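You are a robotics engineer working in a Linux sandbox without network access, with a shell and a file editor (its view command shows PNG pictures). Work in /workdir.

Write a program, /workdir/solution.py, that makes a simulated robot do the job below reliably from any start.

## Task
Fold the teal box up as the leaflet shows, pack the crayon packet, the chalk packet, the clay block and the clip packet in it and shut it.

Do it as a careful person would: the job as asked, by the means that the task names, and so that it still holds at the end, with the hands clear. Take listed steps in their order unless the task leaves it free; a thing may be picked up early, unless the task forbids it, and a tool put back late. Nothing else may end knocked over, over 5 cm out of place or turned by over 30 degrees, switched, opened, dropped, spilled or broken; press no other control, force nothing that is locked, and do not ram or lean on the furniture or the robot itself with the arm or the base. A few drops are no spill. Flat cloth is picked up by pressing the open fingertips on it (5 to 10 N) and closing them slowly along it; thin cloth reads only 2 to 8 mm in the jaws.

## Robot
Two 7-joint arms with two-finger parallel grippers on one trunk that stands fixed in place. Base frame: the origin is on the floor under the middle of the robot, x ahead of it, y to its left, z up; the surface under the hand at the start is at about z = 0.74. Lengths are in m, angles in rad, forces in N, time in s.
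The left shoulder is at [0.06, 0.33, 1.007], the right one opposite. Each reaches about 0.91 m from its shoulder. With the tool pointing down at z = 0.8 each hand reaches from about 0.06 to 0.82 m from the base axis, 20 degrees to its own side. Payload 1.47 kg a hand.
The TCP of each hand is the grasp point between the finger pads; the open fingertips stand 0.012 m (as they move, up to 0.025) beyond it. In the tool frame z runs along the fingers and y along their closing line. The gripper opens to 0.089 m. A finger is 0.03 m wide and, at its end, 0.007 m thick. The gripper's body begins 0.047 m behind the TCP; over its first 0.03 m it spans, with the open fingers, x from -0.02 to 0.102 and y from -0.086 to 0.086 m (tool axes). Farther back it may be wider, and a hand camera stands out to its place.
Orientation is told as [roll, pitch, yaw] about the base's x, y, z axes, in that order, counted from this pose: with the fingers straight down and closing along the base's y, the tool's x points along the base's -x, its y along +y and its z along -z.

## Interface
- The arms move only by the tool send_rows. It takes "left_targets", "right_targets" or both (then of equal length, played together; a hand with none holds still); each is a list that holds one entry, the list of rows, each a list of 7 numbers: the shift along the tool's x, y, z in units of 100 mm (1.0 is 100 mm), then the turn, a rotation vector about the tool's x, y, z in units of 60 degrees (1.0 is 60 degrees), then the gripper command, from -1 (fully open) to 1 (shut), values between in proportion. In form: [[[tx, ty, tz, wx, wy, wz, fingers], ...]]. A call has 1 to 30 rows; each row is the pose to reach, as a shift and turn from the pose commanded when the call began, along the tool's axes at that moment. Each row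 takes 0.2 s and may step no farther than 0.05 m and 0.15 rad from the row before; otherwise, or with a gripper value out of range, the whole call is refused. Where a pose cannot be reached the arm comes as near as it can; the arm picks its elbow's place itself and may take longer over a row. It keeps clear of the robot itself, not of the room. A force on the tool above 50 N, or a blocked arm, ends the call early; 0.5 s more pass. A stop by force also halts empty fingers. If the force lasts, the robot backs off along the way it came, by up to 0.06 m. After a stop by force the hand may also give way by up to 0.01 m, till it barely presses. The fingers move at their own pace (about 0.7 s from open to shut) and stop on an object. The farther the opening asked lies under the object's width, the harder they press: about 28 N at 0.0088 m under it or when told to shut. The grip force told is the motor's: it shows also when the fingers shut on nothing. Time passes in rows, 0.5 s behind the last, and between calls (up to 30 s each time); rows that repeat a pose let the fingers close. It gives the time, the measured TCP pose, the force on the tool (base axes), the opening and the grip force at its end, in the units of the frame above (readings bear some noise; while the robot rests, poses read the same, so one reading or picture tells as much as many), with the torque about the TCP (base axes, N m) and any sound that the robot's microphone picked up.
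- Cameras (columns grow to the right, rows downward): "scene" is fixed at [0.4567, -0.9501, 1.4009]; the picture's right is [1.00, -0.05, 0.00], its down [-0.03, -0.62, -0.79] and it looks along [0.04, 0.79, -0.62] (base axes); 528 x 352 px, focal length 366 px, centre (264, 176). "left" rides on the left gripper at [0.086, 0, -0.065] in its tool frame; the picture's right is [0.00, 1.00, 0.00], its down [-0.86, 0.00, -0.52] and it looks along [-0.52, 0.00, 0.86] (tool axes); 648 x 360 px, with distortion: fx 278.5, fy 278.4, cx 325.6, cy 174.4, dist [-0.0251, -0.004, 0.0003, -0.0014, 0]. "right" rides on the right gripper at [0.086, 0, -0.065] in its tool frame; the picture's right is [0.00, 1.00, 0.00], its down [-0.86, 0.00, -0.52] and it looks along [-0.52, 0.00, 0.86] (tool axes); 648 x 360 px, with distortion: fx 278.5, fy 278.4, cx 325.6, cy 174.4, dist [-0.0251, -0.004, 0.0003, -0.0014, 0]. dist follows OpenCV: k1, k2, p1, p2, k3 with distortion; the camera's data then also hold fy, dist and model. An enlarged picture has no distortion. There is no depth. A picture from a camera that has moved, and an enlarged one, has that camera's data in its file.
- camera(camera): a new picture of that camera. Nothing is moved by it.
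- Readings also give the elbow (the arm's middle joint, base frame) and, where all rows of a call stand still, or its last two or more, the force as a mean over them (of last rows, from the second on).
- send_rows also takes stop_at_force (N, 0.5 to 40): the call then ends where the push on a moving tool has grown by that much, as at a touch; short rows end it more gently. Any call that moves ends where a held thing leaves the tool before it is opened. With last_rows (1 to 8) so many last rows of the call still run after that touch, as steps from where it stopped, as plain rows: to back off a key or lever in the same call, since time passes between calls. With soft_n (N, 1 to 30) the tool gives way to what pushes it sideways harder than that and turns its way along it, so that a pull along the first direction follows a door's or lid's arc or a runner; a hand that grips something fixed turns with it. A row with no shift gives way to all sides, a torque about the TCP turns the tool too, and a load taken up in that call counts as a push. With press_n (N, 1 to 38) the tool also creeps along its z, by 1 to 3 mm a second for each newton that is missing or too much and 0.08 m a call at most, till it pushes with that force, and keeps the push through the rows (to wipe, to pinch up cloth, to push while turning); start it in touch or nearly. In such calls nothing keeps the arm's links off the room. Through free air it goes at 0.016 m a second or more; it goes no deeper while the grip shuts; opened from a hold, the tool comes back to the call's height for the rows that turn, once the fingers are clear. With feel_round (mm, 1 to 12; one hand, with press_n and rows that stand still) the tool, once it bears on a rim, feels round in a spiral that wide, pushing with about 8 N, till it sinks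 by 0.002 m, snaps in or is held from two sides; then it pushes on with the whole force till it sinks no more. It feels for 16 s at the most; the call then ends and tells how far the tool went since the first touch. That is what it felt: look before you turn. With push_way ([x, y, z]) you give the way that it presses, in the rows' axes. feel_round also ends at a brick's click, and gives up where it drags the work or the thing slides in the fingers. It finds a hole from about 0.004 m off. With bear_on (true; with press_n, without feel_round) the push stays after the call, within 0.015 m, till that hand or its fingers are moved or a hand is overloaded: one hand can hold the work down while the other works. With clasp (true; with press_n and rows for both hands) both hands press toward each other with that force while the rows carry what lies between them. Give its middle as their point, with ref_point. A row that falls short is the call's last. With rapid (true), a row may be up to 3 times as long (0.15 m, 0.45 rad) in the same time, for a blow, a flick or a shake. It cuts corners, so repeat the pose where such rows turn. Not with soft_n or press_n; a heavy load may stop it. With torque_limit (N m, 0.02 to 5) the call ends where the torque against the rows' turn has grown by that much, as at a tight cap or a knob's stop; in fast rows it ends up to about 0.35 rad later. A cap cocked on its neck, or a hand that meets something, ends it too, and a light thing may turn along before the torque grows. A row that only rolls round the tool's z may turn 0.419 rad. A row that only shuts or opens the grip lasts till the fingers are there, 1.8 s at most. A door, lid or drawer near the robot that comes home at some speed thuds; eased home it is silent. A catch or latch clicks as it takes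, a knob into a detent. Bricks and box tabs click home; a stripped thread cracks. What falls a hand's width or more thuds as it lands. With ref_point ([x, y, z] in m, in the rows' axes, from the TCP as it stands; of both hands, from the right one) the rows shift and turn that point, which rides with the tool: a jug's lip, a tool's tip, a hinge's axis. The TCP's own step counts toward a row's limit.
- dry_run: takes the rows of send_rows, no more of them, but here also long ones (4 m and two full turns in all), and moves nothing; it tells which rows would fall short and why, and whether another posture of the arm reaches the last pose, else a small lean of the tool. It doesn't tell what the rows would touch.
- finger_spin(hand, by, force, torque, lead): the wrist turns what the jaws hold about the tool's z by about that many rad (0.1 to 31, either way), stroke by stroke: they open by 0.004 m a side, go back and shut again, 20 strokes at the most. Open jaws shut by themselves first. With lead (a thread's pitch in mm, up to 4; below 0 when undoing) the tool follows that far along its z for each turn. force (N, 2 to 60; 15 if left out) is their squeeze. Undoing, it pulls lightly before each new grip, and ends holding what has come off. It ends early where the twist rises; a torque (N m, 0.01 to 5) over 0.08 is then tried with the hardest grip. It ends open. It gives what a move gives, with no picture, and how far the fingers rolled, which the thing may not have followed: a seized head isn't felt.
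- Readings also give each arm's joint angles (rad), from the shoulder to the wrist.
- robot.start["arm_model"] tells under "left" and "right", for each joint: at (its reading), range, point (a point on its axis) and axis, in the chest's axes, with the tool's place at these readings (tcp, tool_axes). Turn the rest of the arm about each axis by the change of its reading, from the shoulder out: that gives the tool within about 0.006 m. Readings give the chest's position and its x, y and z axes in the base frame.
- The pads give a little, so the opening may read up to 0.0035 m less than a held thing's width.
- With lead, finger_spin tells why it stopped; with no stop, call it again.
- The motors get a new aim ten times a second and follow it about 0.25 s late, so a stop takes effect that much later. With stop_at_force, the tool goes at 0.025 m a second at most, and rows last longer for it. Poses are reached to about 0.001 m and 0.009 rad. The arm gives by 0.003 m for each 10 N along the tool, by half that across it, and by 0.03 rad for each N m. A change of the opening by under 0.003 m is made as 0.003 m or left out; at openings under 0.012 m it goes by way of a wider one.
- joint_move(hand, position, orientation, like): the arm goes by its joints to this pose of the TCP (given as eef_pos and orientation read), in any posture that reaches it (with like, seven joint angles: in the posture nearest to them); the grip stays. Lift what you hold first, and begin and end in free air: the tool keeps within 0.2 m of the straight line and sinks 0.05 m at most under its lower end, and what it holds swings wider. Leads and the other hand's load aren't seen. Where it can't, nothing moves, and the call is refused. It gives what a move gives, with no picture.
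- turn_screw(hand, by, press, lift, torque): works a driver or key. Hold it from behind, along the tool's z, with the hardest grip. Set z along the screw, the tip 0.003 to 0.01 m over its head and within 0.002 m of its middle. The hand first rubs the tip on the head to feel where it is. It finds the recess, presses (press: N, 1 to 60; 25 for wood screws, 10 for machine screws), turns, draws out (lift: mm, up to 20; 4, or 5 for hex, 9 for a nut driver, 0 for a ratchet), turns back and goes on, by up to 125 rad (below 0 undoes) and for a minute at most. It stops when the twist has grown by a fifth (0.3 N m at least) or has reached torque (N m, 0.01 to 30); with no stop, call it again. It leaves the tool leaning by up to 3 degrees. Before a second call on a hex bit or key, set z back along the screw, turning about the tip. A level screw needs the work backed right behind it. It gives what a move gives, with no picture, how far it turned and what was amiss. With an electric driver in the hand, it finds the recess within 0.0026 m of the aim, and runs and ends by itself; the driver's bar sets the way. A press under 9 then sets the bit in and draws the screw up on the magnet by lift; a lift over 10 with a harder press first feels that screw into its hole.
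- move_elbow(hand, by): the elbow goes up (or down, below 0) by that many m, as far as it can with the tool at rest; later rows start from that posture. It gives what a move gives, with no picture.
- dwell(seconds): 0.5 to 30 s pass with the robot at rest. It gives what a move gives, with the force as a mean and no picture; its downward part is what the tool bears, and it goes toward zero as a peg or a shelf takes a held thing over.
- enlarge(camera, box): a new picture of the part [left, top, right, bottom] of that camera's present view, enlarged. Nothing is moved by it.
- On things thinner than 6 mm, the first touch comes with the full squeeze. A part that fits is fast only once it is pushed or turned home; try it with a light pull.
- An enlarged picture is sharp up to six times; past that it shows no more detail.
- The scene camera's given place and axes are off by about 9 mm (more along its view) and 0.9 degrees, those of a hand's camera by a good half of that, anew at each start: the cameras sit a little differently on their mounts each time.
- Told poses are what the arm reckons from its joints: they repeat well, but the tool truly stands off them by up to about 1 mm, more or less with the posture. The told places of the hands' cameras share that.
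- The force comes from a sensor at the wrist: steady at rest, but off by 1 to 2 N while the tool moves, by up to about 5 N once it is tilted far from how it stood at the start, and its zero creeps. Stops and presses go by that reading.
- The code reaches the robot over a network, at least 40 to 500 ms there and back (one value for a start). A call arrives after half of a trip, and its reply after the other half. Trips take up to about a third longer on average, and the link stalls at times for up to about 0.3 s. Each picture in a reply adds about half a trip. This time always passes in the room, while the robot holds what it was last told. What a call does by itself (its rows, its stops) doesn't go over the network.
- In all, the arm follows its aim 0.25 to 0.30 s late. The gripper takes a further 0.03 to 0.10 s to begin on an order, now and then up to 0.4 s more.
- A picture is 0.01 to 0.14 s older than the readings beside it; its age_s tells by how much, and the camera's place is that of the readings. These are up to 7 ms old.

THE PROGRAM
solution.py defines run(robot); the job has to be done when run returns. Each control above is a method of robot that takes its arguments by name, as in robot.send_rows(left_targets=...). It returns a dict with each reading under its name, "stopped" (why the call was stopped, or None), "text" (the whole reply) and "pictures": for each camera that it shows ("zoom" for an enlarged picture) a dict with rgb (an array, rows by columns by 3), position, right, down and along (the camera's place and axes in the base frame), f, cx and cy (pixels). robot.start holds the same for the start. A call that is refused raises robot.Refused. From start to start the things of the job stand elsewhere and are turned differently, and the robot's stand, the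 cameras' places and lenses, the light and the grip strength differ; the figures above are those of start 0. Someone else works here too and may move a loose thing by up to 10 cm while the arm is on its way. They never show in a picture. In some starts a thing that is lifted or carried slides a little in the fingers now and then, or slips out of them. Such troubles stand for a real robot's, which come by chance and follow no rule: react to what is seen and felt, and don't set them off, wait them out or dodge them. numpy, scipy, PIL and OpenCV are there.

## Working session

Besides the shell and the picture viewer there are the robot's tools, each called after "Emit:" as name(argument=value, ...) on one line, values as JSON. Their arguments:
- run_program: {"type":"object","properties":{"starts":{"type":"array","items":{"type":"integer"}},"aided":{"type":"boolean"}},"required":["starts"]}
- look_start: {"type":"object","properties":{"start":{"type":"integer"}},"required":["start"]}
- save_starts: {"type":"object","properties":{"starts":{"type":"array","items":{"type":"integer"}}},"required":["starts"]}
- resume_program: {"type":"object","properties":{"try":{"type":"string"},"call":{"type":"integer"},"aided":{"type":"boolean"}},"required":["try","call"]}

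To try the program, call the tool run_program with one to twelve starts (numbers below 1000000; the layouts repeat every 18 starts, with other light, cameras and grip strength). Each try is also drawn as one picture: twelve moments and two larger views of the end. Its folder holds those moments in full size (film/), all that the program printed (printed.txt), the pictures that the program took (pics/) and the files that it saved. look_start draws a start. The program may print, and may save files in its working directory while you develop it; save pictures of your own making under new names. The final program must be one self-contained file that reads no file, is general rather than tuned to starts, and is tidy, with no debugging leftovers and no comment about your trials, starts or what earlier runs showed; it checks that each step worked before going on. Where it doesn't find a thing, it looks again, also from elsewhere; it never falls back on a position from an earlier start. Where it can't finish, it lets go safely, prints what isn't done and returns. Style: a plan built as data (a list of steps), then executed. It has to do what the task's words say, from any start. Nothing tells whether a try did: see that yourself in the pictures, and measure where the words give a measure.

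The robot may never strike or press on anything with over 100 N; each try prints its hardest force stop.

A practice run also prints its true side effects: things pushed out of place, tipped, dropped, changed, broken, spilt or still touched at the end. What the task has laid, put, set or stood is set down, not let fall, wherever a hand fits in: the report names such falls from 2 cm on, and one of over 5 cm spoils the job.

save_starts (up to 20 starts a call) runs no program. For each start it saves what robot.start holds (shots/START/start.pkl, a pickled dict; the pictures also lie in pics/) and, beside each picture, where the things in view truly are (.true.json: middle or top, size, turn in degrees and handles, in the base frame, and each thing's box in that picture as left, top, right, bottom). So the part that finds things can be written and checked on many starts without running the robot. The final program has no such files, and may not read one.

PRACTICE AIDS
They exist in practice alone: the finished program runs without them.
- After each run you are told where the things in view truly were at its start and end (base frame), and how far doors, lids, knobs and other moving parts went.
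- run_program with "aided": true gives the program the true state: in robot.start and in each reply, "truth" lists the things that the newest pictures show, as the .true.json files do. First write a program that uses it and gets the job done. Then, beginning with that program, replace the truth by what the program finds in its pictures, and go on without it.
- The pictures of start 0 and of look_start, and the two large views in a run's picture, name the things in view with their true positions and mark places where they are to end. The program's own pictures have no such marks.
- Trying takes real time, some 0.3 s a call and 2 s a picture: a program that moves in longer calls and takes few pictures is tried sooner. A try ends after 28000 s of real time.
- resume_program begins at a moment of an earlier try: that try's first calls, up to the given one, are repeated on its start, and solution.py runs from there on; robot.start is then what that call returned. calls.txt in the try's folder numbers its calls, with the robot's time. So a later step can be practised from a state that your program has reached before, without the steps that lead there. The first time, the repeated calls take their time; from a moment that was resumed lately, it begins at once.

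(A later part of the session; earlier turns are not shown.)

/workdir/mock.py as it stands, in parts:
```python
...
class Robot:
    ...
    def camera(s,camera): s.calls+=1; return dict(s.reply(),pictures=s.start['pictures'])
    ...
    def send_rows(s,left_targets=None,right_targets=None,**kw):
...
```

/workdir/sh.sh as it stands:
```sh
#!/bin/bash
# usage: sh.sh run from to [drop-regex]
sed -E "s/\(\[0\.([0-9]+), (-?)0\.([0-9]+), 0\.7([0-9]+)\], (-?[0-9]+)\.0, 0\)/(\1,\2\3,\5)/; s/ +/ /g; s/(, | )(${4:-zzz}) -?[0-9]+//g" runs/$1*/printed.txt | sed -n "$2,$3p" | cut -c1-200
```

View /workdir/runs/040_start9/film.png

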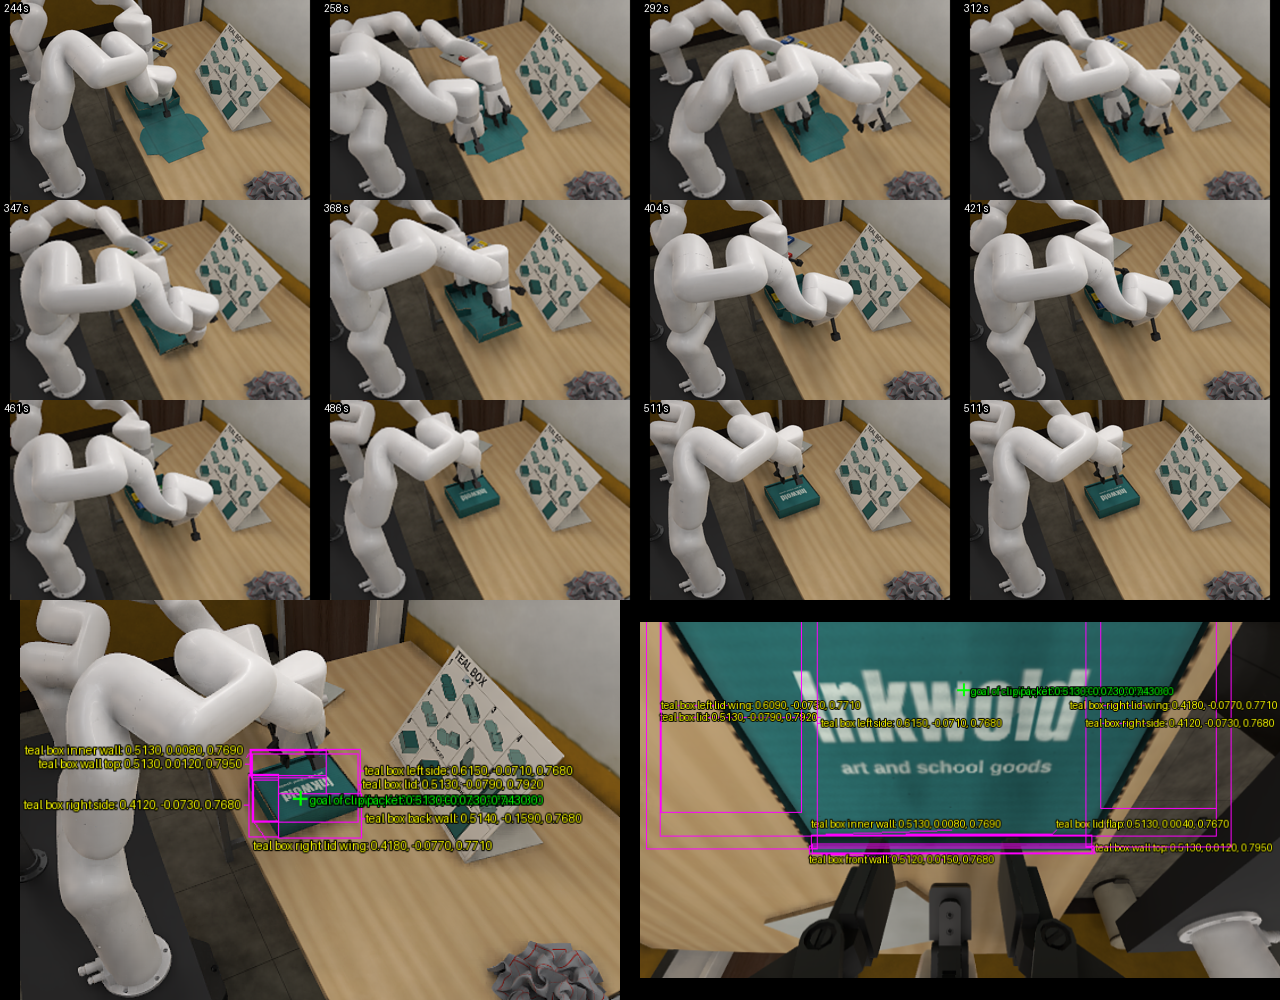

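```bash
cd /workdir && cp solution.py v/aided_lid_ok.py && cat topv.py && python3 - <<'E'
import json,glob,pickle,numpy as np
for n in range(18):
    tr={}
    for c in('scene','left','right'):
        for t in json.load(open(f'shots/{n}/pics/000_{c}.true.json'))['things']: tr[t['name']]=t
    s=pickle.load(open(f'shots/{n}/start.pkl','rb'))
    f=lambda k:(tr[k]['centre'][:2],tr[k]['yaw']) if k in tr else None
    print(n,f('teal box'),tr['teal box']['foot_top_z'],'board',f('order board'),'easel',f('box leaflet'),'chest',np.round(s['chest position'],3),np.round(s['left_eef_pos'],2),np.round(s['right_eef_pos'],2))
E
```

```text
import numpy as np,cv2,json,pickle
def proj(c,P):
    d=P-np.array(c['position']); z=d@np.array(c['along'])
    return np.stack([c['cx']+c['f']*(d@np.array(c['right']))/z,c['cy']+c['f']*(d@np.array(c['down']))/z],-1)
ims=[]
S=330
for s in range(18):
    st=pickle.load(open(f'shots/{s}/start.pkl','rb')); c=st['pictures']['scene']
    xs=1.05-np.arange(int(0.9*S))/S; ys=0.5-np.arange(int(1.3*S))/S
    X,Y=np.meshgrid(xs,ys,indexing='ij'); uv=proj(c,np.stack([X,Y,np.full_like(X,0.74)],-1)).astype(np.float32)
    im=cv2.remap(c['rgb'][...,::-1].copy(),uv[...,0],uv[...,1],cv2.INTER_LINEAR)
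    tr={}
    for cam in('scene','left','right'):
        for t in json.load(open(f'shots/{s}/pics/000_{cam}.true.json'))['things']: tr[t['name']]=t
    px=lambda x,y:(int((0.5-y)*S),int((1.05-x)*S))
    b=tr['teal box']; o=tr.get('order board')
    print(s,b['centre'][:2],round((b['yaw']+360)%360-180),'dL %.2f'%np.hypot(b['centre'][0]-.06,b['centre'][1]-.33),'board',o and (o['centre'][:2],o['yaw']), 'chest',np.round(st['chest position'],3), [k for k in tr if 'teal' not in k and 'packet' not in k and k not in('clay block','order board')])
    cv2.circle(im,px(0.06,0.33),int(0.7*S),(0,0,255),1)
    for x in(0.3,0.5,0.7): cv2.line(im,px(x,0.5),px(x,0.47),(0,255,255),1)
    cv2.line(im,px(0.15,0),px(0.25,0),(0,255,255),1)
    cv2.putText(im,str(s),(5,20),0,0.7,(0,255,255),2); ims.append(im)
for k in range(2):
    cv2.imwrite(f'v/top{k}.png',np.vstack([np.hstack(ims[k*9+i*3:k*9+i*3+3]) for i in range(3)]))
0 ([0.462, -0.216], -157.0) [0.74, 0.743] board ([0.644, 0.118], -88.0) easel None chest [-0.     0.     1.007] [0.49 0.22 0.98] [ 0.43 -0.17  1.01]
1 ([0.495, -0.277], -152.0) [0.74, 0.743] board ([0.623, 0.141], -175.0) easel ([0.832, -0.285], -77.0) chest [ 0.    -0.     1.007] [0.44 0.14 1.01] [ 0.58 -0.19  0.98]
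2 ([0.564, -0.101], 166.0) [0.74, 0.743] board None easel None chest [-0.    -0.     1.007] [0.36 0.29 1.08] [ 0.45 -0.12  1.03]
3 ([0.457, -0.299], 148.0) [0.74, 0.743] board None easel None chest [-0.     0.     1.007] [0.43 0.16 1.02] [ 0.46 -0.26  0.98]
4 ([0.454, -0.167], -165.0) [0.74, 0.743] board ([0.468, 0.216], -109.0) easel None chest [ 0.    -0.     1.007] [0.42 0.19 1.08] [ 0.45 -0.09  1.02]
5 ([0.49, -0.139], -152.0) [0.74, 0.743] board None easel None chest [-0.     0.     1.007] [0.45 0.21 1.05] [ 0.43 -0.17  1.  ]
6 ([0.522, -0.118], 171.0) [0.74, 0.743] board ([0.528, 0.284], 12.0) easel None chest [-0.     0.     1.007] [0.51 0.38 0.99] [ 0.53 -0.07  1.04]
7 ([0.507, -0.209], -177.0) [0.74, 0.743] board ([0.543, 0.151], 141.0) easel None chest [-0.     0.     1.007] [0.59 0.24 0.98] [ 0.42 -0.19  1.01]
8 ([0.392, -0.173], -172.0) [0.74, 0.743] board ([0.387, 0.219], 129.0) easel None chest [0.    0.    1.007] [0.42 0.28 1.04] [ 0.38 -0.09  1.07]
9 ([0.515, -0.069], 179.0) [0.74, 0.743] board ([0.649, 0.301], 118.0) easel None chest [ 0.    -0.     1.007] [0.47 0.4  0.99] [ 0.5 -0.1  1. ]
10 ([0.45, -0.154], -161.0) [0.74, 0.743] board None easel None chest [-0.    -0.     1.007] [0.38 0.26 1.08] [ 0.5  -0.1   1.03]
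11 ([0.49, -0.276], 180.0) [0.74, 0.743] board ([0.504, 0.036], -88.0) easel None chest [-0.    -0.     1.007] [0.44 0.15 1.04] [ 0.39 -0.26  1.06]
12 ([0.533, -0.158], 177.0) [0.74, 0.743] board ([0.511, 0.183], -117.0) easel None chest [-0.    -0.     1.007] [0.41 0.22 1.03] [ 0.56 -0.23  0.99]
13 ([0.571, -0.254], -169.0) [0.74, 0.743] board ([0.636, 0.069], 91.0) easel None chest [0.    0.    1.007] [0.44 0.13 1.  ] [ 0.42 -0.2   1.01]
14 ([0.499, -0.067], 160.0) [0.74, 0.743] board ([0.546, 0.279], -8.0) easel None chest [-0.     0.     1.007] [0.48 0.43 0.98] [ 0.38 -0.09  1.06]
15 ([0.421, -0.174], 176.0) [0.74, 0.743] board ([0.565, 0.243], -88.0) easel None chest [ 0.    -0.     1.007] [0.42 0.19 1.04] [ 0.37 -0.13  1.08]
16 ([0.508, -0.237], 149.0) [0.74, 0.743] board ([0.612, 0.177], 95.0) easel None chest [0.    0.    1.007] [0.42 0.19 1.02] [ 0.43 -0.17  1.01]
17 ([0.523, -0.226], 178.0) [0.74, 0.743] board None easel None chest [ 0.    -0.     1.007] [0.42 0.19 1.08] [ 0.5  -0.27  0.99]
```

View /workdir/v/top0.png

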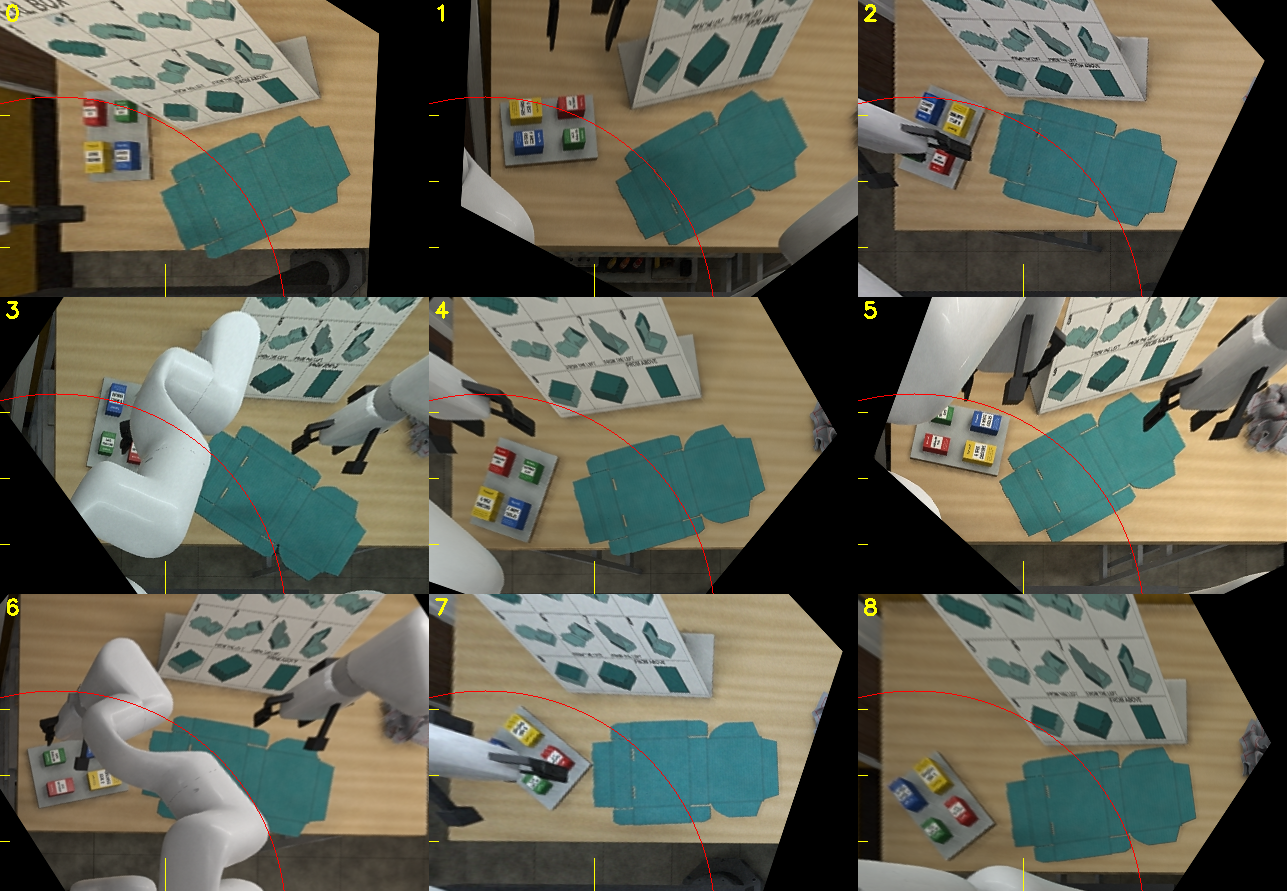

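View /workdir/v/top1.png

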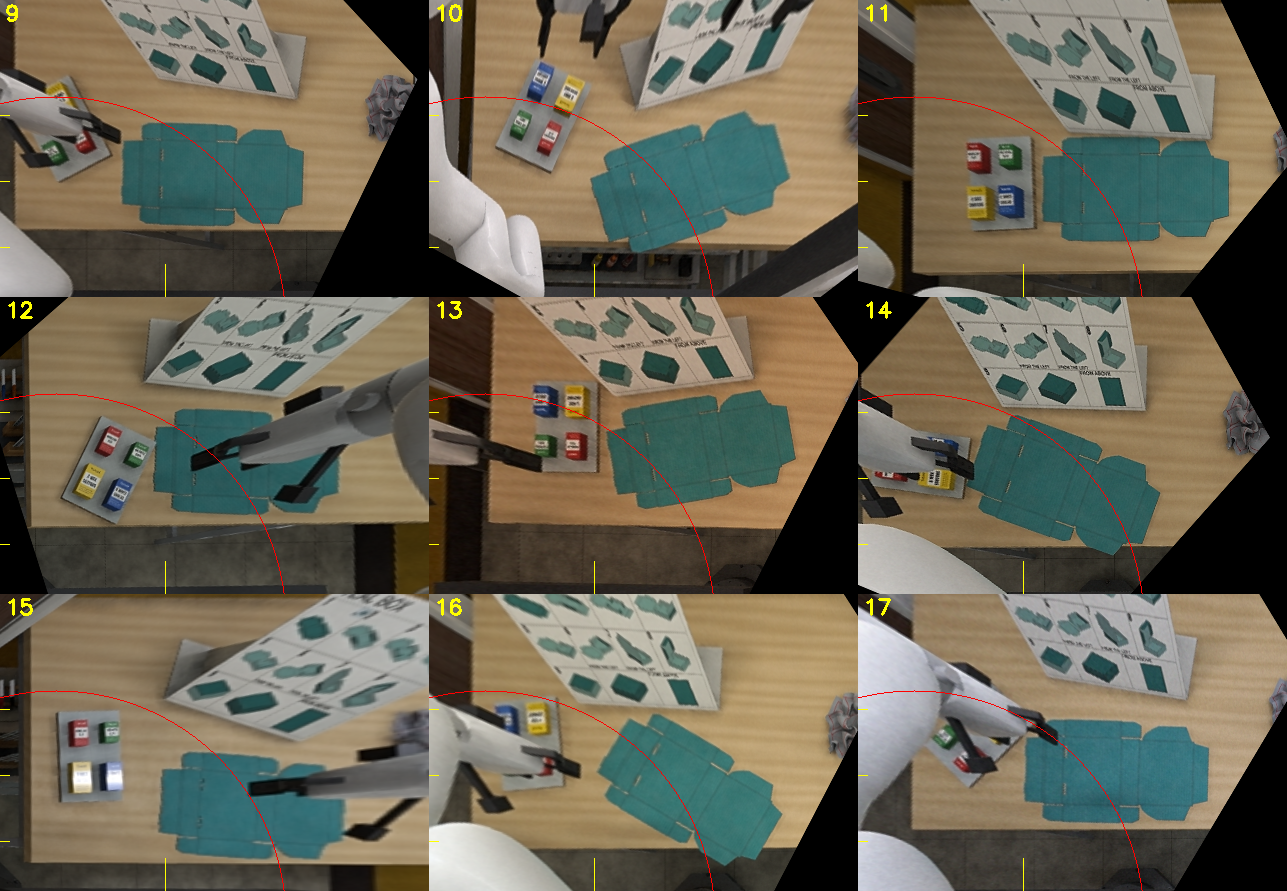

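```bash
cd /workdir && ls runs; for r in 030 031 032 033; do echo == $r; wc -l runs/$r*/printed.txt; done; ./sh.sh 033 1 75 'zzz' | cut -c1-170; ls runs/*/pics/*left.png runs/*/pics/*right.png | head -60
```

```text
002_start4
003_start1
004_start1
005_start1
006_start7
007_start7
008_start7
009_start7
010_start7
011_start7
012_start7
013_start7
014_start7
015_start7
016_start7
017_start7
018_start7
019_start7
020_start7
021_start9
022_start9
023_start9
024_start9
025_start9
026_start9
027_start9
028_start9
029_start9
030_start9
031_start9
032_start9
033_start9
034_start9
035_start9
036_start9
037_start9
038_start9
039_start9
040_start9
== 030
52 runs/030_start9/printed.txt
== 031
52 runs/031_start9/printed.txt
== 032
32 runs/032_start9/printed.txt
== 033
151 runs/033_start9/printed.txt
hold l [55. 49.8 3.4] w 30.1 F [ 0.1 1.4 11.5] t=12.0 (515,-069,178) 
hold l [54.5 50.1 2.8] w 31.5 F [-1.3 2.4 28.2] t=13.8 (515,-069,178) 
at edge r [-153.4 50.7 1.2] w 44.4 F [-2.1 0.4 2.6] t=24.9 (515,-069,178) 
prised r [-138.4 49.5 34.1] w 45.8 F [-10.4 -0.4 2.7] t=29.1 (517,-07,179) rs 39
let go r [-159.7 50.3 24.3] w 44.1 F [0.1 0.2 0.2] t=30.4 (517,-07,179) rs 14
over r [-68.1 -20.3 24. ] w 31.5 F [-10. -4.6 18.1] t=34.8 (517,-07,179) rs 146, rbe -22, rfe -22
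dwelt r [-66. -19.9 20. ] w 30.4 F [-5.2 -2.2 10.6] t=44.4 (517,-07,179) rs 153, rbe -52, rfe -52
back r [-113.1 -20. 83. ] w 29.7 F [0.1 0.3 0.4] t=48.2 (517,-07,179) rs 90, rbe -27, rfe -27
held l [53.7 37.7 9. ] w 30.8 F [ 1.2 0.6 27.2] t=50.1 (517,-07,179) rbe -27, rs 90
 >> stopped in row 3 (left hand): the held thing left the tool; the commanded pose is now the measured one
 (going on after row 3 )
unhold l [53.2 38. 14.8] w 28.7 F [ 0. -0.1 0.2] t=52.3 (516,-069,179) rbe -27, rs 90
hold l [-45.1 50. 3.4] w 29.0 F [-0.4 0.6 14.2] t=56.4 (516,-069,179) rs 90, rfe -27, rbe -27
hold l [-45.7 49.8 2.9] w 30.4 F [-1.3 2. 30. ] t=58.0 (516,-069,179) rs 90, rfe -27, rbe -27
at edge r [155.5 49.5 1.3] w 44.4 F [3. 0.3 2. ] t=64.3 (516,-069,179) rs 90, rfe -27, rbe -27
prised r [138.7 47.8 38.5] w 45.1 F [7.4 0. 1.9] t=68.5 (515,-07,179) ls 43, rs 90, rfe -27, rbe -27
let go r [161.8 48.9 23.8] w 43.7 F [-0.1 0.3 0. ] t=69.7 (515,-07,179) ls 16, rs 90, rfe -27, rbe -27
over r [ 73.1 -19.4 25.9] w 31.5 F [ 5.9 -0.4 11.7] t=74.3 (515,-07,179) ls 142, rs 90, rfe -27, lbe -14, lfe -14, rbe -27
dwelt r [ 70.8 -19.4 23.5] w 31.1 F [ 4.9 -0.2 10.2] t=83.9 (515,-07,179) ls 147, rs 90, rfe -27, lbe -28, lfe -28, rbe -27
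back r [113.7 -19.3 83.6] w 30.4 F [-0. 0.2 0.3] t=87.7 (515,-07,179) rs 90, ls 87, rfe -27, lbe -13, lfe -13, rbe -27
held l [-44.7 36.2 8.9] w 30.4 F [-2.1 2.2 30.2] t=89.5 (515,-07,179) rs 90, lbe -13, rfe -27, ls 87, lfe -13
unhold l [-42.9 37. 14.9] w 28.7 F [0.4 0.5 0.2] t=90.5 (515,-069,179) rs 90, lbe -13, rfe -27, ls 87, lfe -13
hold l [ 19.9 121.9 2.9] w 60.9 F [-0.1 1. 14. ] t=94.5 (515,-069,179) lbe -13, lfe -13, rfe -27, ls 87, rs 90
hold l [ 19.2 121.6 2.2] w 62.3 F [-0.5 0.8 27.7] t=96.1 (515,-069,179) wt 1, lbe -13, lfe -13, rfe -27, ls 87, rs 90
gripped r [ 111.2 -131.8 28.8] w 2.8 F [ 1.4 0.3 -0.1] t=106.7 (515,-069,179) lbe -10, wt 1, lfe -13, rfe -27, ls 88
twisted r [ 78.7 -42. 30.4] w 2.8 F [ 1. -3.7 1.6] t=113.0 (515,-069,179) lbe 150, wt 1, ls 89, lfe -13, bw -1, rfe -27, rs 90
open r [ 52.9 -89.3 30.1] w 24.1 F [-0. 0.1 0.2] t=115.8 (515,-069,179) lbe 80, wt 1, lfe -13, ls 87, rfe -27
ear done r [ 53.7 -89.4 74.8] w 24.1 F [0.1 0.2 0. ] t=117.0 (515,-069,179) wt 1, lbe 80, lfe -13, ls 87, rfe -27, rs 90
gripped r [-110.9 -131.4 28. ] w 2.8 F [1.3 0.1 0. ] t=123.8 (515,-069,179) rbe -10, wt 1, lfe -12, rfe -27, rs 88, ls 87
twisted r [-77.4 -39.2 29.2] w 3.2 F [-0.5 -1.4 -0.7] t=130.0 (515,-069,179) rbe 151, wt 1, rs 88, lfe -12, bw -1, rfe -27, ls 87, lbe 80
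open r [-53.1 -89. 29.9] w 24.1 F [-0. 0.5 0.3] t=132.8 (515,-069,179) rbe 81, wt 1, lfe -12, rs 88, lbe 80, rfe -27, ls 87
ear done r [-54.8 -89.3 74.9] w 24.1 F [0.3 0.4 0.1] t=134.0 (515,-069,179) wt 1, rbe 81, lfe -12, rs 88, rfe -27, ls 87, lbe 80
held l [ 18.5 108.2 9.9] w 61.9 F [-2.2 1.6 28.7] t=137.2 (515,-069,179) wt 1, lfe -12, lbe 80, rbe 81, rfe -27, ls 87
 >> stopped in row 3 (left hand): the held thing left the tool; the commanded pose is now the measured one
 (going on after row 3 )
unhold l [ 20.2 108.7 15.9] w 60.5 F [-0.2 0.4 0.1] t=139.2 (515,-069,179) wt 1, lfe -12, lbe 80, rbe 81, rfe -27, ls 87
hold r [ 0.7 -118.9 2.8] w 61.2 F [-1.1 2. 14.7] t=150.9 (515,-069,179) lbe 80, rbe 81, rfe -27, ls 87, rs 88, wt 1
hold r [ 0.4 -118.7 2.2] w 62.3 F [-2.6 2.7 27.6] t=152.5 (515,-069,179) rbe 81, lbe 80, rfe -27, rs 88, ls 87, wt 1
gripped l [-111.2 132.4 28.2] w 3.2 F [ 1.5 -0.4 -0.1] t=157.0 (515,-069,179) rfe -11, rbe 81, lbe 80, wt 1, rs 88, ls 87
twisted l [-77.2 39.6 29.6] w 2.8 F [ 1.9 -0.5 1.2] t=163.3 (515,-07,179) rfe 150, rs 88, rbe 81, lbe 80, wt 1, ls 87
open l [-53.2 90.1 29.2] w 24.1 F [-0.1 0.4 -0.4] t=166.1 (515,-07,179) rfe 80, rbe 81, lbe 80, wt 1, rs 88, ls 87
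ear done l [-55.6 90.5 74.2] w 24.1 F [-0.2 0.1 -0.5] t=167.3 (515,-07,179) rfe 80, rbe 81, lbe 80, rs 88, wt 1, ls 87
gripped l [111. 132.1 28.2] w 3.2 F [ 1.5 -0.1 0.8] t=174.1 (515,-07,179) lfe -9, rbe 81, lbe 80, wt 1, ls 88, rs 88
twisted l [77.1 40.2 29.4] w 2.8 F [1.6 0.4 0.7] t=180.3 (515,-069,179) lfe 150, ls 88, rbe 81, lbe 80, wt 1, rs 88, rfe 80
open l [51.9 90.4 29.6] w 24.1 F [-0.3 0.6 -0.4] t=183.1 (515,-069,179) lfe 81, rbe 81, lbe 80, wt 1, ls 87, rfe 80
ear done l [53.9 89.8 75. ] w 24.1 F [-0.2 0.4 -0.5] t=184.4 (515,-069,179) lfe 81, rbe 81, lbe 80, wt 1, ls 87, rfe 80
held r [ 0.1 -104.2 7. ] w 62.3 F [-3. 2.5 28. ] t=186.8 (515,-07,179) rbe 81, lbe 80, wt 1, rs 88, ls 87, rfe 80
 >> stopped in row 2 (right hand): the held thing left the tool; the commanded pose is now the measured one
 (going on after row 2 )
unhold r [ -0.8 -105.4 13.7] w 58.8 F [0.2 0.2 0.1] t=188.8 (514,-07,179) rbe 81, lbe 80, wt 1, rs 88, ls 87, lfe 81
hold r [ -1. -55.1 3.3] w 30.4 F [-1.2 1.6 16.8] t=193.5 (514,-07,179) rbe 81, lbe 80, rs 88, ls 87, wt 1, lfe 81, rfe 80
hold r [ -1. -55. 3.] w 31.1 F [-2.1 1.9 27.7] t=194.9 (514,-07,179) rbe 81, lbe 80, rs 88, ls 87, wt 1, lfe 81, rfe 80
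at edge l [ 1. 196.8 0.9] w 36.7 F [-0.3 5. 3.2] t=198.1 (514,-07,179) wt 1, rbe 81, lbe 80, rs 88, ls 87, rfe 80, lfe 81
up l [ -0. 162.1 51.4] w 36.0 F [ 0.4 -0.1 -0.4] t=203.1 (515,-073,179) wt 12, rbe 81, lbe 80, rfe 80, lfe 81, rs 88, ls 87
let go l [ -0.2 204.7 26.7] w 36.0 F [-0.1 0.6 0.2] t=204.7 (515,-073,179) wt 12, rbe 81, lbe 80, rs 88, ls 87, rfe 80, lfe 81
curled l [ 0.7 151.7 41.1] w 36.4 F [0.1 4.2 0.3] t=207.7 (515,-073,179) iw 14, wt 44, fw 13, rbe 81, lbe 80, rfe 80, lfe 81, rs 88, ls 87
gripped l [ 0.7 146.6 31.3] w 2.8 F [ 2.1 -1.7 0.3] t=210.1 (515,-073,179) iw 15, wt 49, fw 10, rbe 81, lbe 80, rfe 80, lfe 81, rs 88, ls 87
lifted l [ -0.1 137.3 55.8] w 2.8 F [ 1.6 -2.9 -4.7] t=212.4 ([0.515, -0.072, 0.744], 179.0, 1) iw 9, wt 37, fw 31, bw 2, rbe 81, lbe 80, rfe 81, lfe 81, rs 87, ls 87
lifted l [ 0.1 116.1 77.5] w 2.8 F [ 0.7 0.4 -6. ] t=215.1 ([0.515, -0.072, 0.746], 179.0, 3) iw 2, wt 23, bw 3, fw 57, rbe 81, lbe 80, rfe 84, lfe 84, rs 85, ls 84
lifted l [ 0.2 88.9 84.4] w 3.2 F [-1. 4.3 -5.6] t=216.9 ([0.515, -0.072, 0.745], 179.0, 3) iw -5, wt 9, bw 3, fw 85, rbe 81, lbe 80, rfe 89, lfe 89, rs 84, ls 83
back l [ 0. 119.8 73.7] w 30.1 F [0.4 1. 0. ] t=219.2 (515,-072,179) iw 4, wt 26, fw 50, rbe 81, lbe 80, rfe 82, lfe 81, rs 84, ls 83
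off l [ -0.2 120.6 117.2] w 30.1 F [-0.1 0.4 -0.1] t=221.2 (515,-072,179) iw 3, rbe 81, lbe 80, wt 24, rs 84, ls 83, fw 40, rfe 80, lfe 81
('roll', (125, 62, 0, 25)) l [ -0.4 125.9 61.1] w 0.0 F [0.2 2.1 1.1] t=224.6 (515,-072,179) iw 5, wt 49, fw 48, rbe 81, lbe 80, rfe 81, lfe 81, rs 84, ls 83
('roll', (105, 68, 0, 25)) l [ -0.3 106.3 67.3] w 0.0 F [1.1 2.3 1.1] t=226.0 (515,-072,179) iw 5, wt 48, fw 64, rbe 81, lbe 80, rfe 85, lfe 84, rs 83, ls 81
('roll', (85, 70, 0, 28)) l [-0.5 85.9 69.6] w 0.0 F [-0.4 2.5 0.6] t=227.2 (515,-072,179) iw 5, wt 48, fw 80, rbe 81, lbe 80, rfe 88, lfe 88, rs 83, ls 81
('roll', (70, 72, 0, 30)) l [-0.6 71.1 71.6] w 0.0 F [-0.9 2.3 1.9] t=228.4 (515,-072,179) iw 5, wt 48, fw 88, rbe 81, lbe 80, rfe 92, lfe 93, rs 83, ls 82
('roll', (68, 72, 45, 30)) l [-0.2 88.3 61.1] w 45.1 F [0.5 0.8 3.4] t=229.8 (515,-072,179) wt 58, iw 6, fw 83, rbe 81, lbe 80, rfe 88, lfe 88, rs 83, ls 82
('roll', (50, 67, 45, 30)) l [-0.2 71.3 55.8] w 45.5 F [0.7 2.4 3.2] t=231.0 (515,-072,179) wt 62, iw 9, fw 91, rbe 81, rfe 100, lbe 80, lfe 99, rs 84, ls 84
('roll', (47, 57, 45, 22)) l [ 0.1 68. 50.2] w 45.8 F [-0. 1.8 5.2] t=232.0 (515,-072,179) wt 72, iw 14, fw 91, rbe 81, rfe 98, lfe 98, lbe 80, rs 86, ls 86
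('roll', (46, 47, 45, 15)) l [-0.1 67.2 42.4] w 45.1 F [-0.2 0.7 4.7] t=233.5 (515,-072,179) wt 89, iw 14, fw 91, rbe 81, rfe 94, lfe 94, lbe 80, rs 89, ls 89
('roll', (48, 36, 42, 10)) l [ 0.1 67.6 36.5] w 43.7 F [-1. 0.4 7.7] t=234.6 (515,-072,179) wt 98, iw 18, fw 91, rbe 81, rfe 93, lfe 93, lbe 80, rs 90, ls 90
 >> stopped in row 2 (left hand): the held thing left the tool; the commanded pose is now the measured one
 (going on after row 2 )
('roll', (53, 26, 36, 5)) l [ 0.6 70.3 25.5] w 36.4 F [ 0.5 -0.5 3.7] t=236.8 (515,-072,179) wt 98, iw 37, fw 90, rfe 91, lfe 91, rbe 81, lbe 80, rs 90, ls 90
('roll', (61, 20, 28, 0)) l [ 0.5 74.5 21.9] w 27.6 F [-0.5 -0.6 4.5] t=237.8 (515,-072,179) wt 98, iw 51, fw 90, lfe 90, rfe 90, rbe 81, lbe 80, rs 90, ls 90
runs/002_start4/pics/000_left.png
runs/002_start4/pics/000_right.png
runs/003_start1/pics/000_left.png
runs/003_start1/pics/000_right.png
runs/003_start1/pics/002_right.png
runs/003_start1/pics/016_right.png
runs/004_start1/pics/000_left.png
runs/004_start1/pics/000_right.png
runs/004_start1/pics/002_right.png
runs/004_start1/pics/013_right.png
runs/004_start1/pics/015_right.png
runs/004_start1/pics/021_right.png
runs/004_start1/pics/028_right.png
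runs/005_start1/pics/000_left.png
runs/005_start1/pics/000_right.png
runs/005_start1/pics/006_left.png
runs/005_start1/pics/011_left.png
runs/005_start1/pics/017_left.png
runs/005_start1/pics/022_left.png
runs/006_start7/pics/000_left.png
runs/006_start7/pics/000_right.png
runs/007_start7/pics/000_left.png
runs/007_start7/pics/000_right.png
runs/008_start7/pics/000_left.png
runs/008_start7/pics/000_right.png
runs/009_start7/pics/034_right.png
runs/009_start7/pics/035_left.png
runs/011_start7/pics/000_left.png
runs/011_start7/pics/000_right.png
runs/012_start7/pics/000_left.png
runs/012_start7/pics/000_right.png
runs/013_start7/pics/000_left.png
runs/013_start7/pics/000_right.png
runs/014_start7/pics/000_left.png
runs/014_start7/pics/000_right.png
runs/015_start7/pics/000_left.png
runs/015_start7/pics/000_right.png
runs/016_start7/pics/000_left.png
runs/016_start7/pics/000_right.png
runs/021_start9/pics/000_left.png
runs/021_start9/pics/000_right.png
runs/022_start9/pics/000_left.png
runs/022_start9/pics/000_right.png
runs/023_start9/pics/000_left.png
runs/023_start9/pics/000_right.png
runs/024_start9/pics/077_left.png
runs/025_start9/pics/077_left.png
runs/026_start9/pics/092_left.png
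runs/026_start9/pics/111_left.png
runs/027_start9/pics/016_right.png
runs/028_start9/pics/017_right.png
runs/029_start9/pics/012_right.png
runs/030_start9/pics/000_left.png
runs/030_start9/pics/000_right.png
runs/031_start9/pics/039_right.png
runs/032_start9/pics/089_right.png
runs/033_start9/pics/000_left.png
runs/033_start9/pics/000_right.png
runs/034_start9/pics/113_left.png
runs/035_start9/pics/114_left.png
```

```bash
mkdir -p /workdir/src && cd /workdir/src && cat > a_base.py <<'E'
"""Fold a roll-end mailer box, pack four packets in it and shut it.

Lengths are in mm and angles in degrees. The box frame has its origin on the table under the
middle of the box's base; U points to the box's left side, V to its front, Z up.
"""
import re
from collections import namedtuple

import cv2
import numpy as np
from scipy import ndimage
from scipy.spatial.transform import Rotation

U, V, Z = np.eye(3)
HANDS = ("left", "right")
SHOULDER = {"left": np.array([60.0, 330.0, 1007.0]), "right": np.array([60.0, -330.0, 1007.0])}
TABLE = 740.0
OPEN = 89.0
FINGER_HALF_WIDTH = 14.5
FINGER_END = 4.3


class Failed(Exception):
    """A step did not work, and trying again did not help."""


# ---------------------------------------------------------------- geometry

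def unit(vector):
    return np.asarray(vector, float) / np.linalg.norm(vector)


def turn(axis, angle):
    return Rotation.from_rotvec(unit(axis) * np.radians(angle)).as_matrix()


def frame(axes, origin):
    pose = np.eye(4)
    pose[:3, :3], pose[:3, 3] = axes, origin
    return pose


def table_frame(x, y, yaw):
    return frame(turn(Z, yaw), (x, y, TABLE))


def carry(pose, points):
    return np.asarray(points, float) @ pose[:3, :3].T + pose[:3, 3]


def shifted(pose, step):
    return frame(pose[:3, :3], pose[:3, 3] + step)


def bearing(vector):
    return np.degrees(np.arctan2(vector[1], vector[0]))


def heading(angle):
    return turn(Z, angle) @ U


def raised(outward, angle):
    """The direction that stands `angle` above `outward`."""
    return outward * np.cos(np.radians(angle)) + Z * np.sin(np.radians(angle))


def aim(camera, lean=(0, 0, 0)):
    """Tool axes: fingers down, the camera toward `camera`, the wrist tilted by the vector `lean`."""
    upright = np.column_stack([unit(camera), np.cross(unit(camera), Z), -Z])
    return Rotation.from_rotvec(np.radians(np.cross(Z, lean))).as_matrix() @ upright


def unaim(axes):
    """The camera's bearing and the lean from which `aim` makes these axes."""
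    up = -axes[:, 2]
    flat = np.hypot(up[0], up[1])
    lean = np.array([up[0], up[1], 0.0]) / max(flat, 1e-9) * np.degrees(np.arctan2(flat, up[2]))
    return bearing(Rotation.from_rotvec(-np.radians(np.cross(Z, lean))).apply(axes[:, 0])), lean


def tip(width):
    """The point midway between the fingertips, in the tool frame; they swing forward as they close."""
    return Z * (np.sqrt(55 ** 2 - (width / 2 - 9) ** 2) - 30)


def pad(axes, side, width, thickness=0.0):
    """The tip of the finger toward `side`: its pad's edge, or with `thickness` its back's."""
    return tip(width) + V * np.sign(axes[:, 1] @ side) * (width / 2 + thickness)


def flank(axes, side, width):
    """The point between the fingertips' narrow ends that face toward `side`."""
    return tip(width) + U * np.sign(axes[:, 0] @ side) * FINGER_HALF_WIDTH


E
cat > c_arms.py <<'E'
# ---------------------------------------------------------------- arms

class Arms:
    """Turns paths of (pose, opening) into rows, and keeps the poses that the robot counts from."""

    def __init__(self, robot):
        self.robot = robot
        self.reply = robot.start
        self.aimed = {hand: self.pose(hand) for hand in HANDS}
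        self.opening = {hand: min(OPEN, self.width(hand)) for hand in HANDS}
        self.pressing = {}
        self.clicks = 0

    def pose(self, hand):
        axes = Rotation.from_euler("xyz", self.reply[hand + "_orientation"]).as_matrix()
        return frame(axes @ np.diag([-1.0, 1.0, -1.0]), 1000 * np.array(self.reply[hand + "_eef_pos"]))

    def width(self, hand):
        return 1000 * self.reply[hand + "_gripper_width"]

    def force(self, hand):
        return np.array(self.reply.get(hand + "_mean force", self.reply[hand + "_contact_force"]))

    def dwell(self, seconds):
        self.reply = self.robot.dwell(seconds=seconds)

    def move(self, hand, path, **options):
        return self.move_both({hand: path}, **options)

    def nudge(self, hand, step, **options):
        return self.move(hand, [(shifted(self.aimed[hand], step), self.opening[hand])], **options)

    def grip(self, hand, opening):
        self.move(hand, [(self.aimed[hand], opening)], rest=3)
        return self.width(hand)

    def move_both(self, paths, speed=200, wait=0, rest=0, **options):
        """Follows the paths side by side. Tells whether they were followed to their ends."""
        last = {hand: (self.aimed[hand], self.opening[hand]) for hand in paths}
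        rows = [last] * wait
        for waypoints in zip(*paths.values()):
            goal = dict(zip(paths, waypoints))
            count = max(self._row_count(last[hand][0], goal[hand][0], speed) for hand in paths)
            rows += [{hand: self._between(last[hand], goal[hand], (i + 1) / count) for hand in paths}
                     for i in range(count)]
            last = goal
        return self._play(rows + [last] * rest, options)

    @staticmethod
    def _row_count(start, end, speed):
        angle = Rotation.from_matrix(start[:3, :3].T @ end[:3, :3]).magnitude()
        distance = np.linalg.norm(end[:3, 3] - start[:3, 3])
        return max(1, int(np.ceil(max(distance / (0.2 * speed), angle / 0.145) - 1e-6)))

    @staticmethod
    def _between(start, end, part):
        (first, first_width), (second, second_width) = start, end
        swing = Rotation.from_matrix(first[:3, :3].T @ second[:3, :3]).as_rotvec()
        axes = first[:3, :3] @ Rotation.from_rotvec(swing * part).as_matrix()
        return (frame(axes, first[:3, 3] + part * (second[:3, 3] - first[:3, 3])),
                first_width + part * (second_width - first_width))

    def _row(self, hand, pose, opening):
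        step = np.linalg.inv(self.aimed[hand]) @ pose
        swing = Rotation.from_matrix(step[:3, :3]).as_rotvec(degrees=True)
        return [float(x) for x in (*step[:3, 3] / 100, *swing / 60, np.clip(1 - 2 * opening / OPEN, -1, 1))]

    def _play(self, rows, options):
        while rows:
            count = 0
            for row in rows[:30]:
                if count and max(np.linalg.norm(self._row(hand, *row[hand])[3:6]) for hand in row) > 2.8:
                    break
                count += 1
            targets = {hand + "_targets": [[self._row(hand, *row[hand]) for row in rows[:count]]]
                       for hand in rows[0]}
            self.reply = self.robot.send_rows(**targets, **options)
            self.clicks += sum(line.count("click") for line in self.reply["text"].splitlines() if "heard" in line)
            if self.reply["stopped"]:
                return self._go_on(rows, count, options)
            for hand, (pose, opening) in rows[count - 1].items():
                self.aimed[hand] = self.pose(hand) if "press_n" in options else pose
                self.opening[hand] = opening
            rows = rows[count:]
        return True

    def _go_on(self, rows, count, options):
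        """After a stop both hands count from where they stand, so a holding hand has to press again.

        Card that slips off the fingers also stops a call; the path then simply goes on.
        """
        found = re.search(r"row (\d+)", self.reply["text"])
        stop = min(int(found.group(1)), count) - 1 if found else 0
        harmless = "held thing" in self.reply["stopped"]
        reply = self.reply
        self.aimed = {hand: self.pose(hand) for hand in HANDS}
        for hand, (_, opening) in rows[stop].items():
            self.opening[hand] = opening
        for hand, (_, pressed) in self.pressing.items():
            if hand not in rows[0]:
                self.move(hand, [(pressed, self.opening[hand])], speed=40)
        if not harmless:
            self.reply = reply
            return False
        paths = {hand: [row[hand] for row in rows[stop:]] for hand in rows[0]}
        return self.move_both(paths, speed=240, **options)

    def _swing(self, hand, goal):
        """The turn about the vertical to the goal's bearing that keeps the last joint in range."""
        start = self.aimed[hand]
        swing = unaim(goal[:3, :3])[0] - unaim(start[:3, :3])[0]
        arm_swing = bearing(goal[:3, 3] - SHOULDER[hand]) - bearing(start[:3, 3] - SHOULDER[hand])
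        joint = np.degrees(self.reply[hand + "_joint angles"][6])
        sense = 1 if hand == "left" else -1
        return min(swing + 360 * np.arange(-2, 3), key=lambda s: abs(joint + sense * (s - arm_swing)))

    def travel(self, hand, goal, opening, height=120, speed=230):
        """Goes up to `height` above the table, across, and down to the goal."""
        start = self.aimed[hand]
        (first, first_lean), (_, lean) = unaim(start[:3, :3]), unaim(goal[:3, :3])
        swing = self._swing(hand, goal)
        here, there = (np.append(pose[:2, 3], max(pose[2, 3], TABLE + height)) for pose in (start, goal))
        angle = np.hypot(swing, np.linalg.norm(lean - first_lean))
        count = int(max(np.linalg.norm(there - here) / (0.19 * speed), angle / 7.8)) + 1
        path = [(frame(start[:3, :3], here), self.opening[hand])] if here[2] > start[2, 3] else []
        for part in np.arange(1, count + 1) / count:
            axes = aim(heading(first + part * swing), first_lean + part * (lean - first_lean))
            path.append((frame(axes, here + part * (there - here)), opening))
        if not self.move(hand, path + [(goal, opening)], speed=speed):
            raise Failed(f"the {hand} hand met something on its way")
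        if np.linalg.norm(self.pose(hand)[:3, 3] - goal[:3, 3]) > 5:
            self.aimed[hand] = self.pose(hand)
            self.move(hand, [(goal, opening)], speed=60)


E
cat > survey_main.py <<'E'
def run(robot):
    arms=Arms(robot)
    def shot(h):
        r=robot.camera(camera=h); return {t['name']:t for t in r['truth']}
    over=aim(U,-31*U)
    arms.travel('left',frame(over,(480,230,1090)),OPEN,height=300); shot('left')
    arms.travel('right',frame(over,(460,-230,1090)),OPEN,height=300); b=shot('right')['teal box']
    B=table_frame(b['centre'][0]*1000,b['centre'][1]*1000,b['yaw']+180); print(b)
    for cam,v,z in((V,-150,170),(U,-20,150),(-V,-100,190)):
        arms.travel('right',B@frame(aim(cam),(0,v,z)),OPEN); shot('right')
    arms.travel('right',frame(aim(-V),(430,-480,950)),OPEN)
    for cam,v,z in((-V,120,190),(U,110,150),(V,150,170)):
        arms.travel('left',B@frame(aim(cam),(-20,v,z)),OPEN); shot('left')
    robot.camera(camera='scene')
E
cd .. && cat src/a_base.py src/c_arms.py src/survey_main.py > solution.py && python3 mock.py 0 1 3 5 8 11 13 14 16 | grep -E "MOCK|=="
```

```text
== start 0 calls 20 t 34
   MOCK call 18 t=34 {'left j7': -2.981}
== start 1 calls 20 t 34
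== start 3 calls 20 t 34
== start 5 calls 20 t 34
== start 8 calls 20 t 34
== start 11 calls 20 t 33
== start 13 calls 20 t 34
== start 14 calls 20 t 35
== start 16 calls 20 t 34
```

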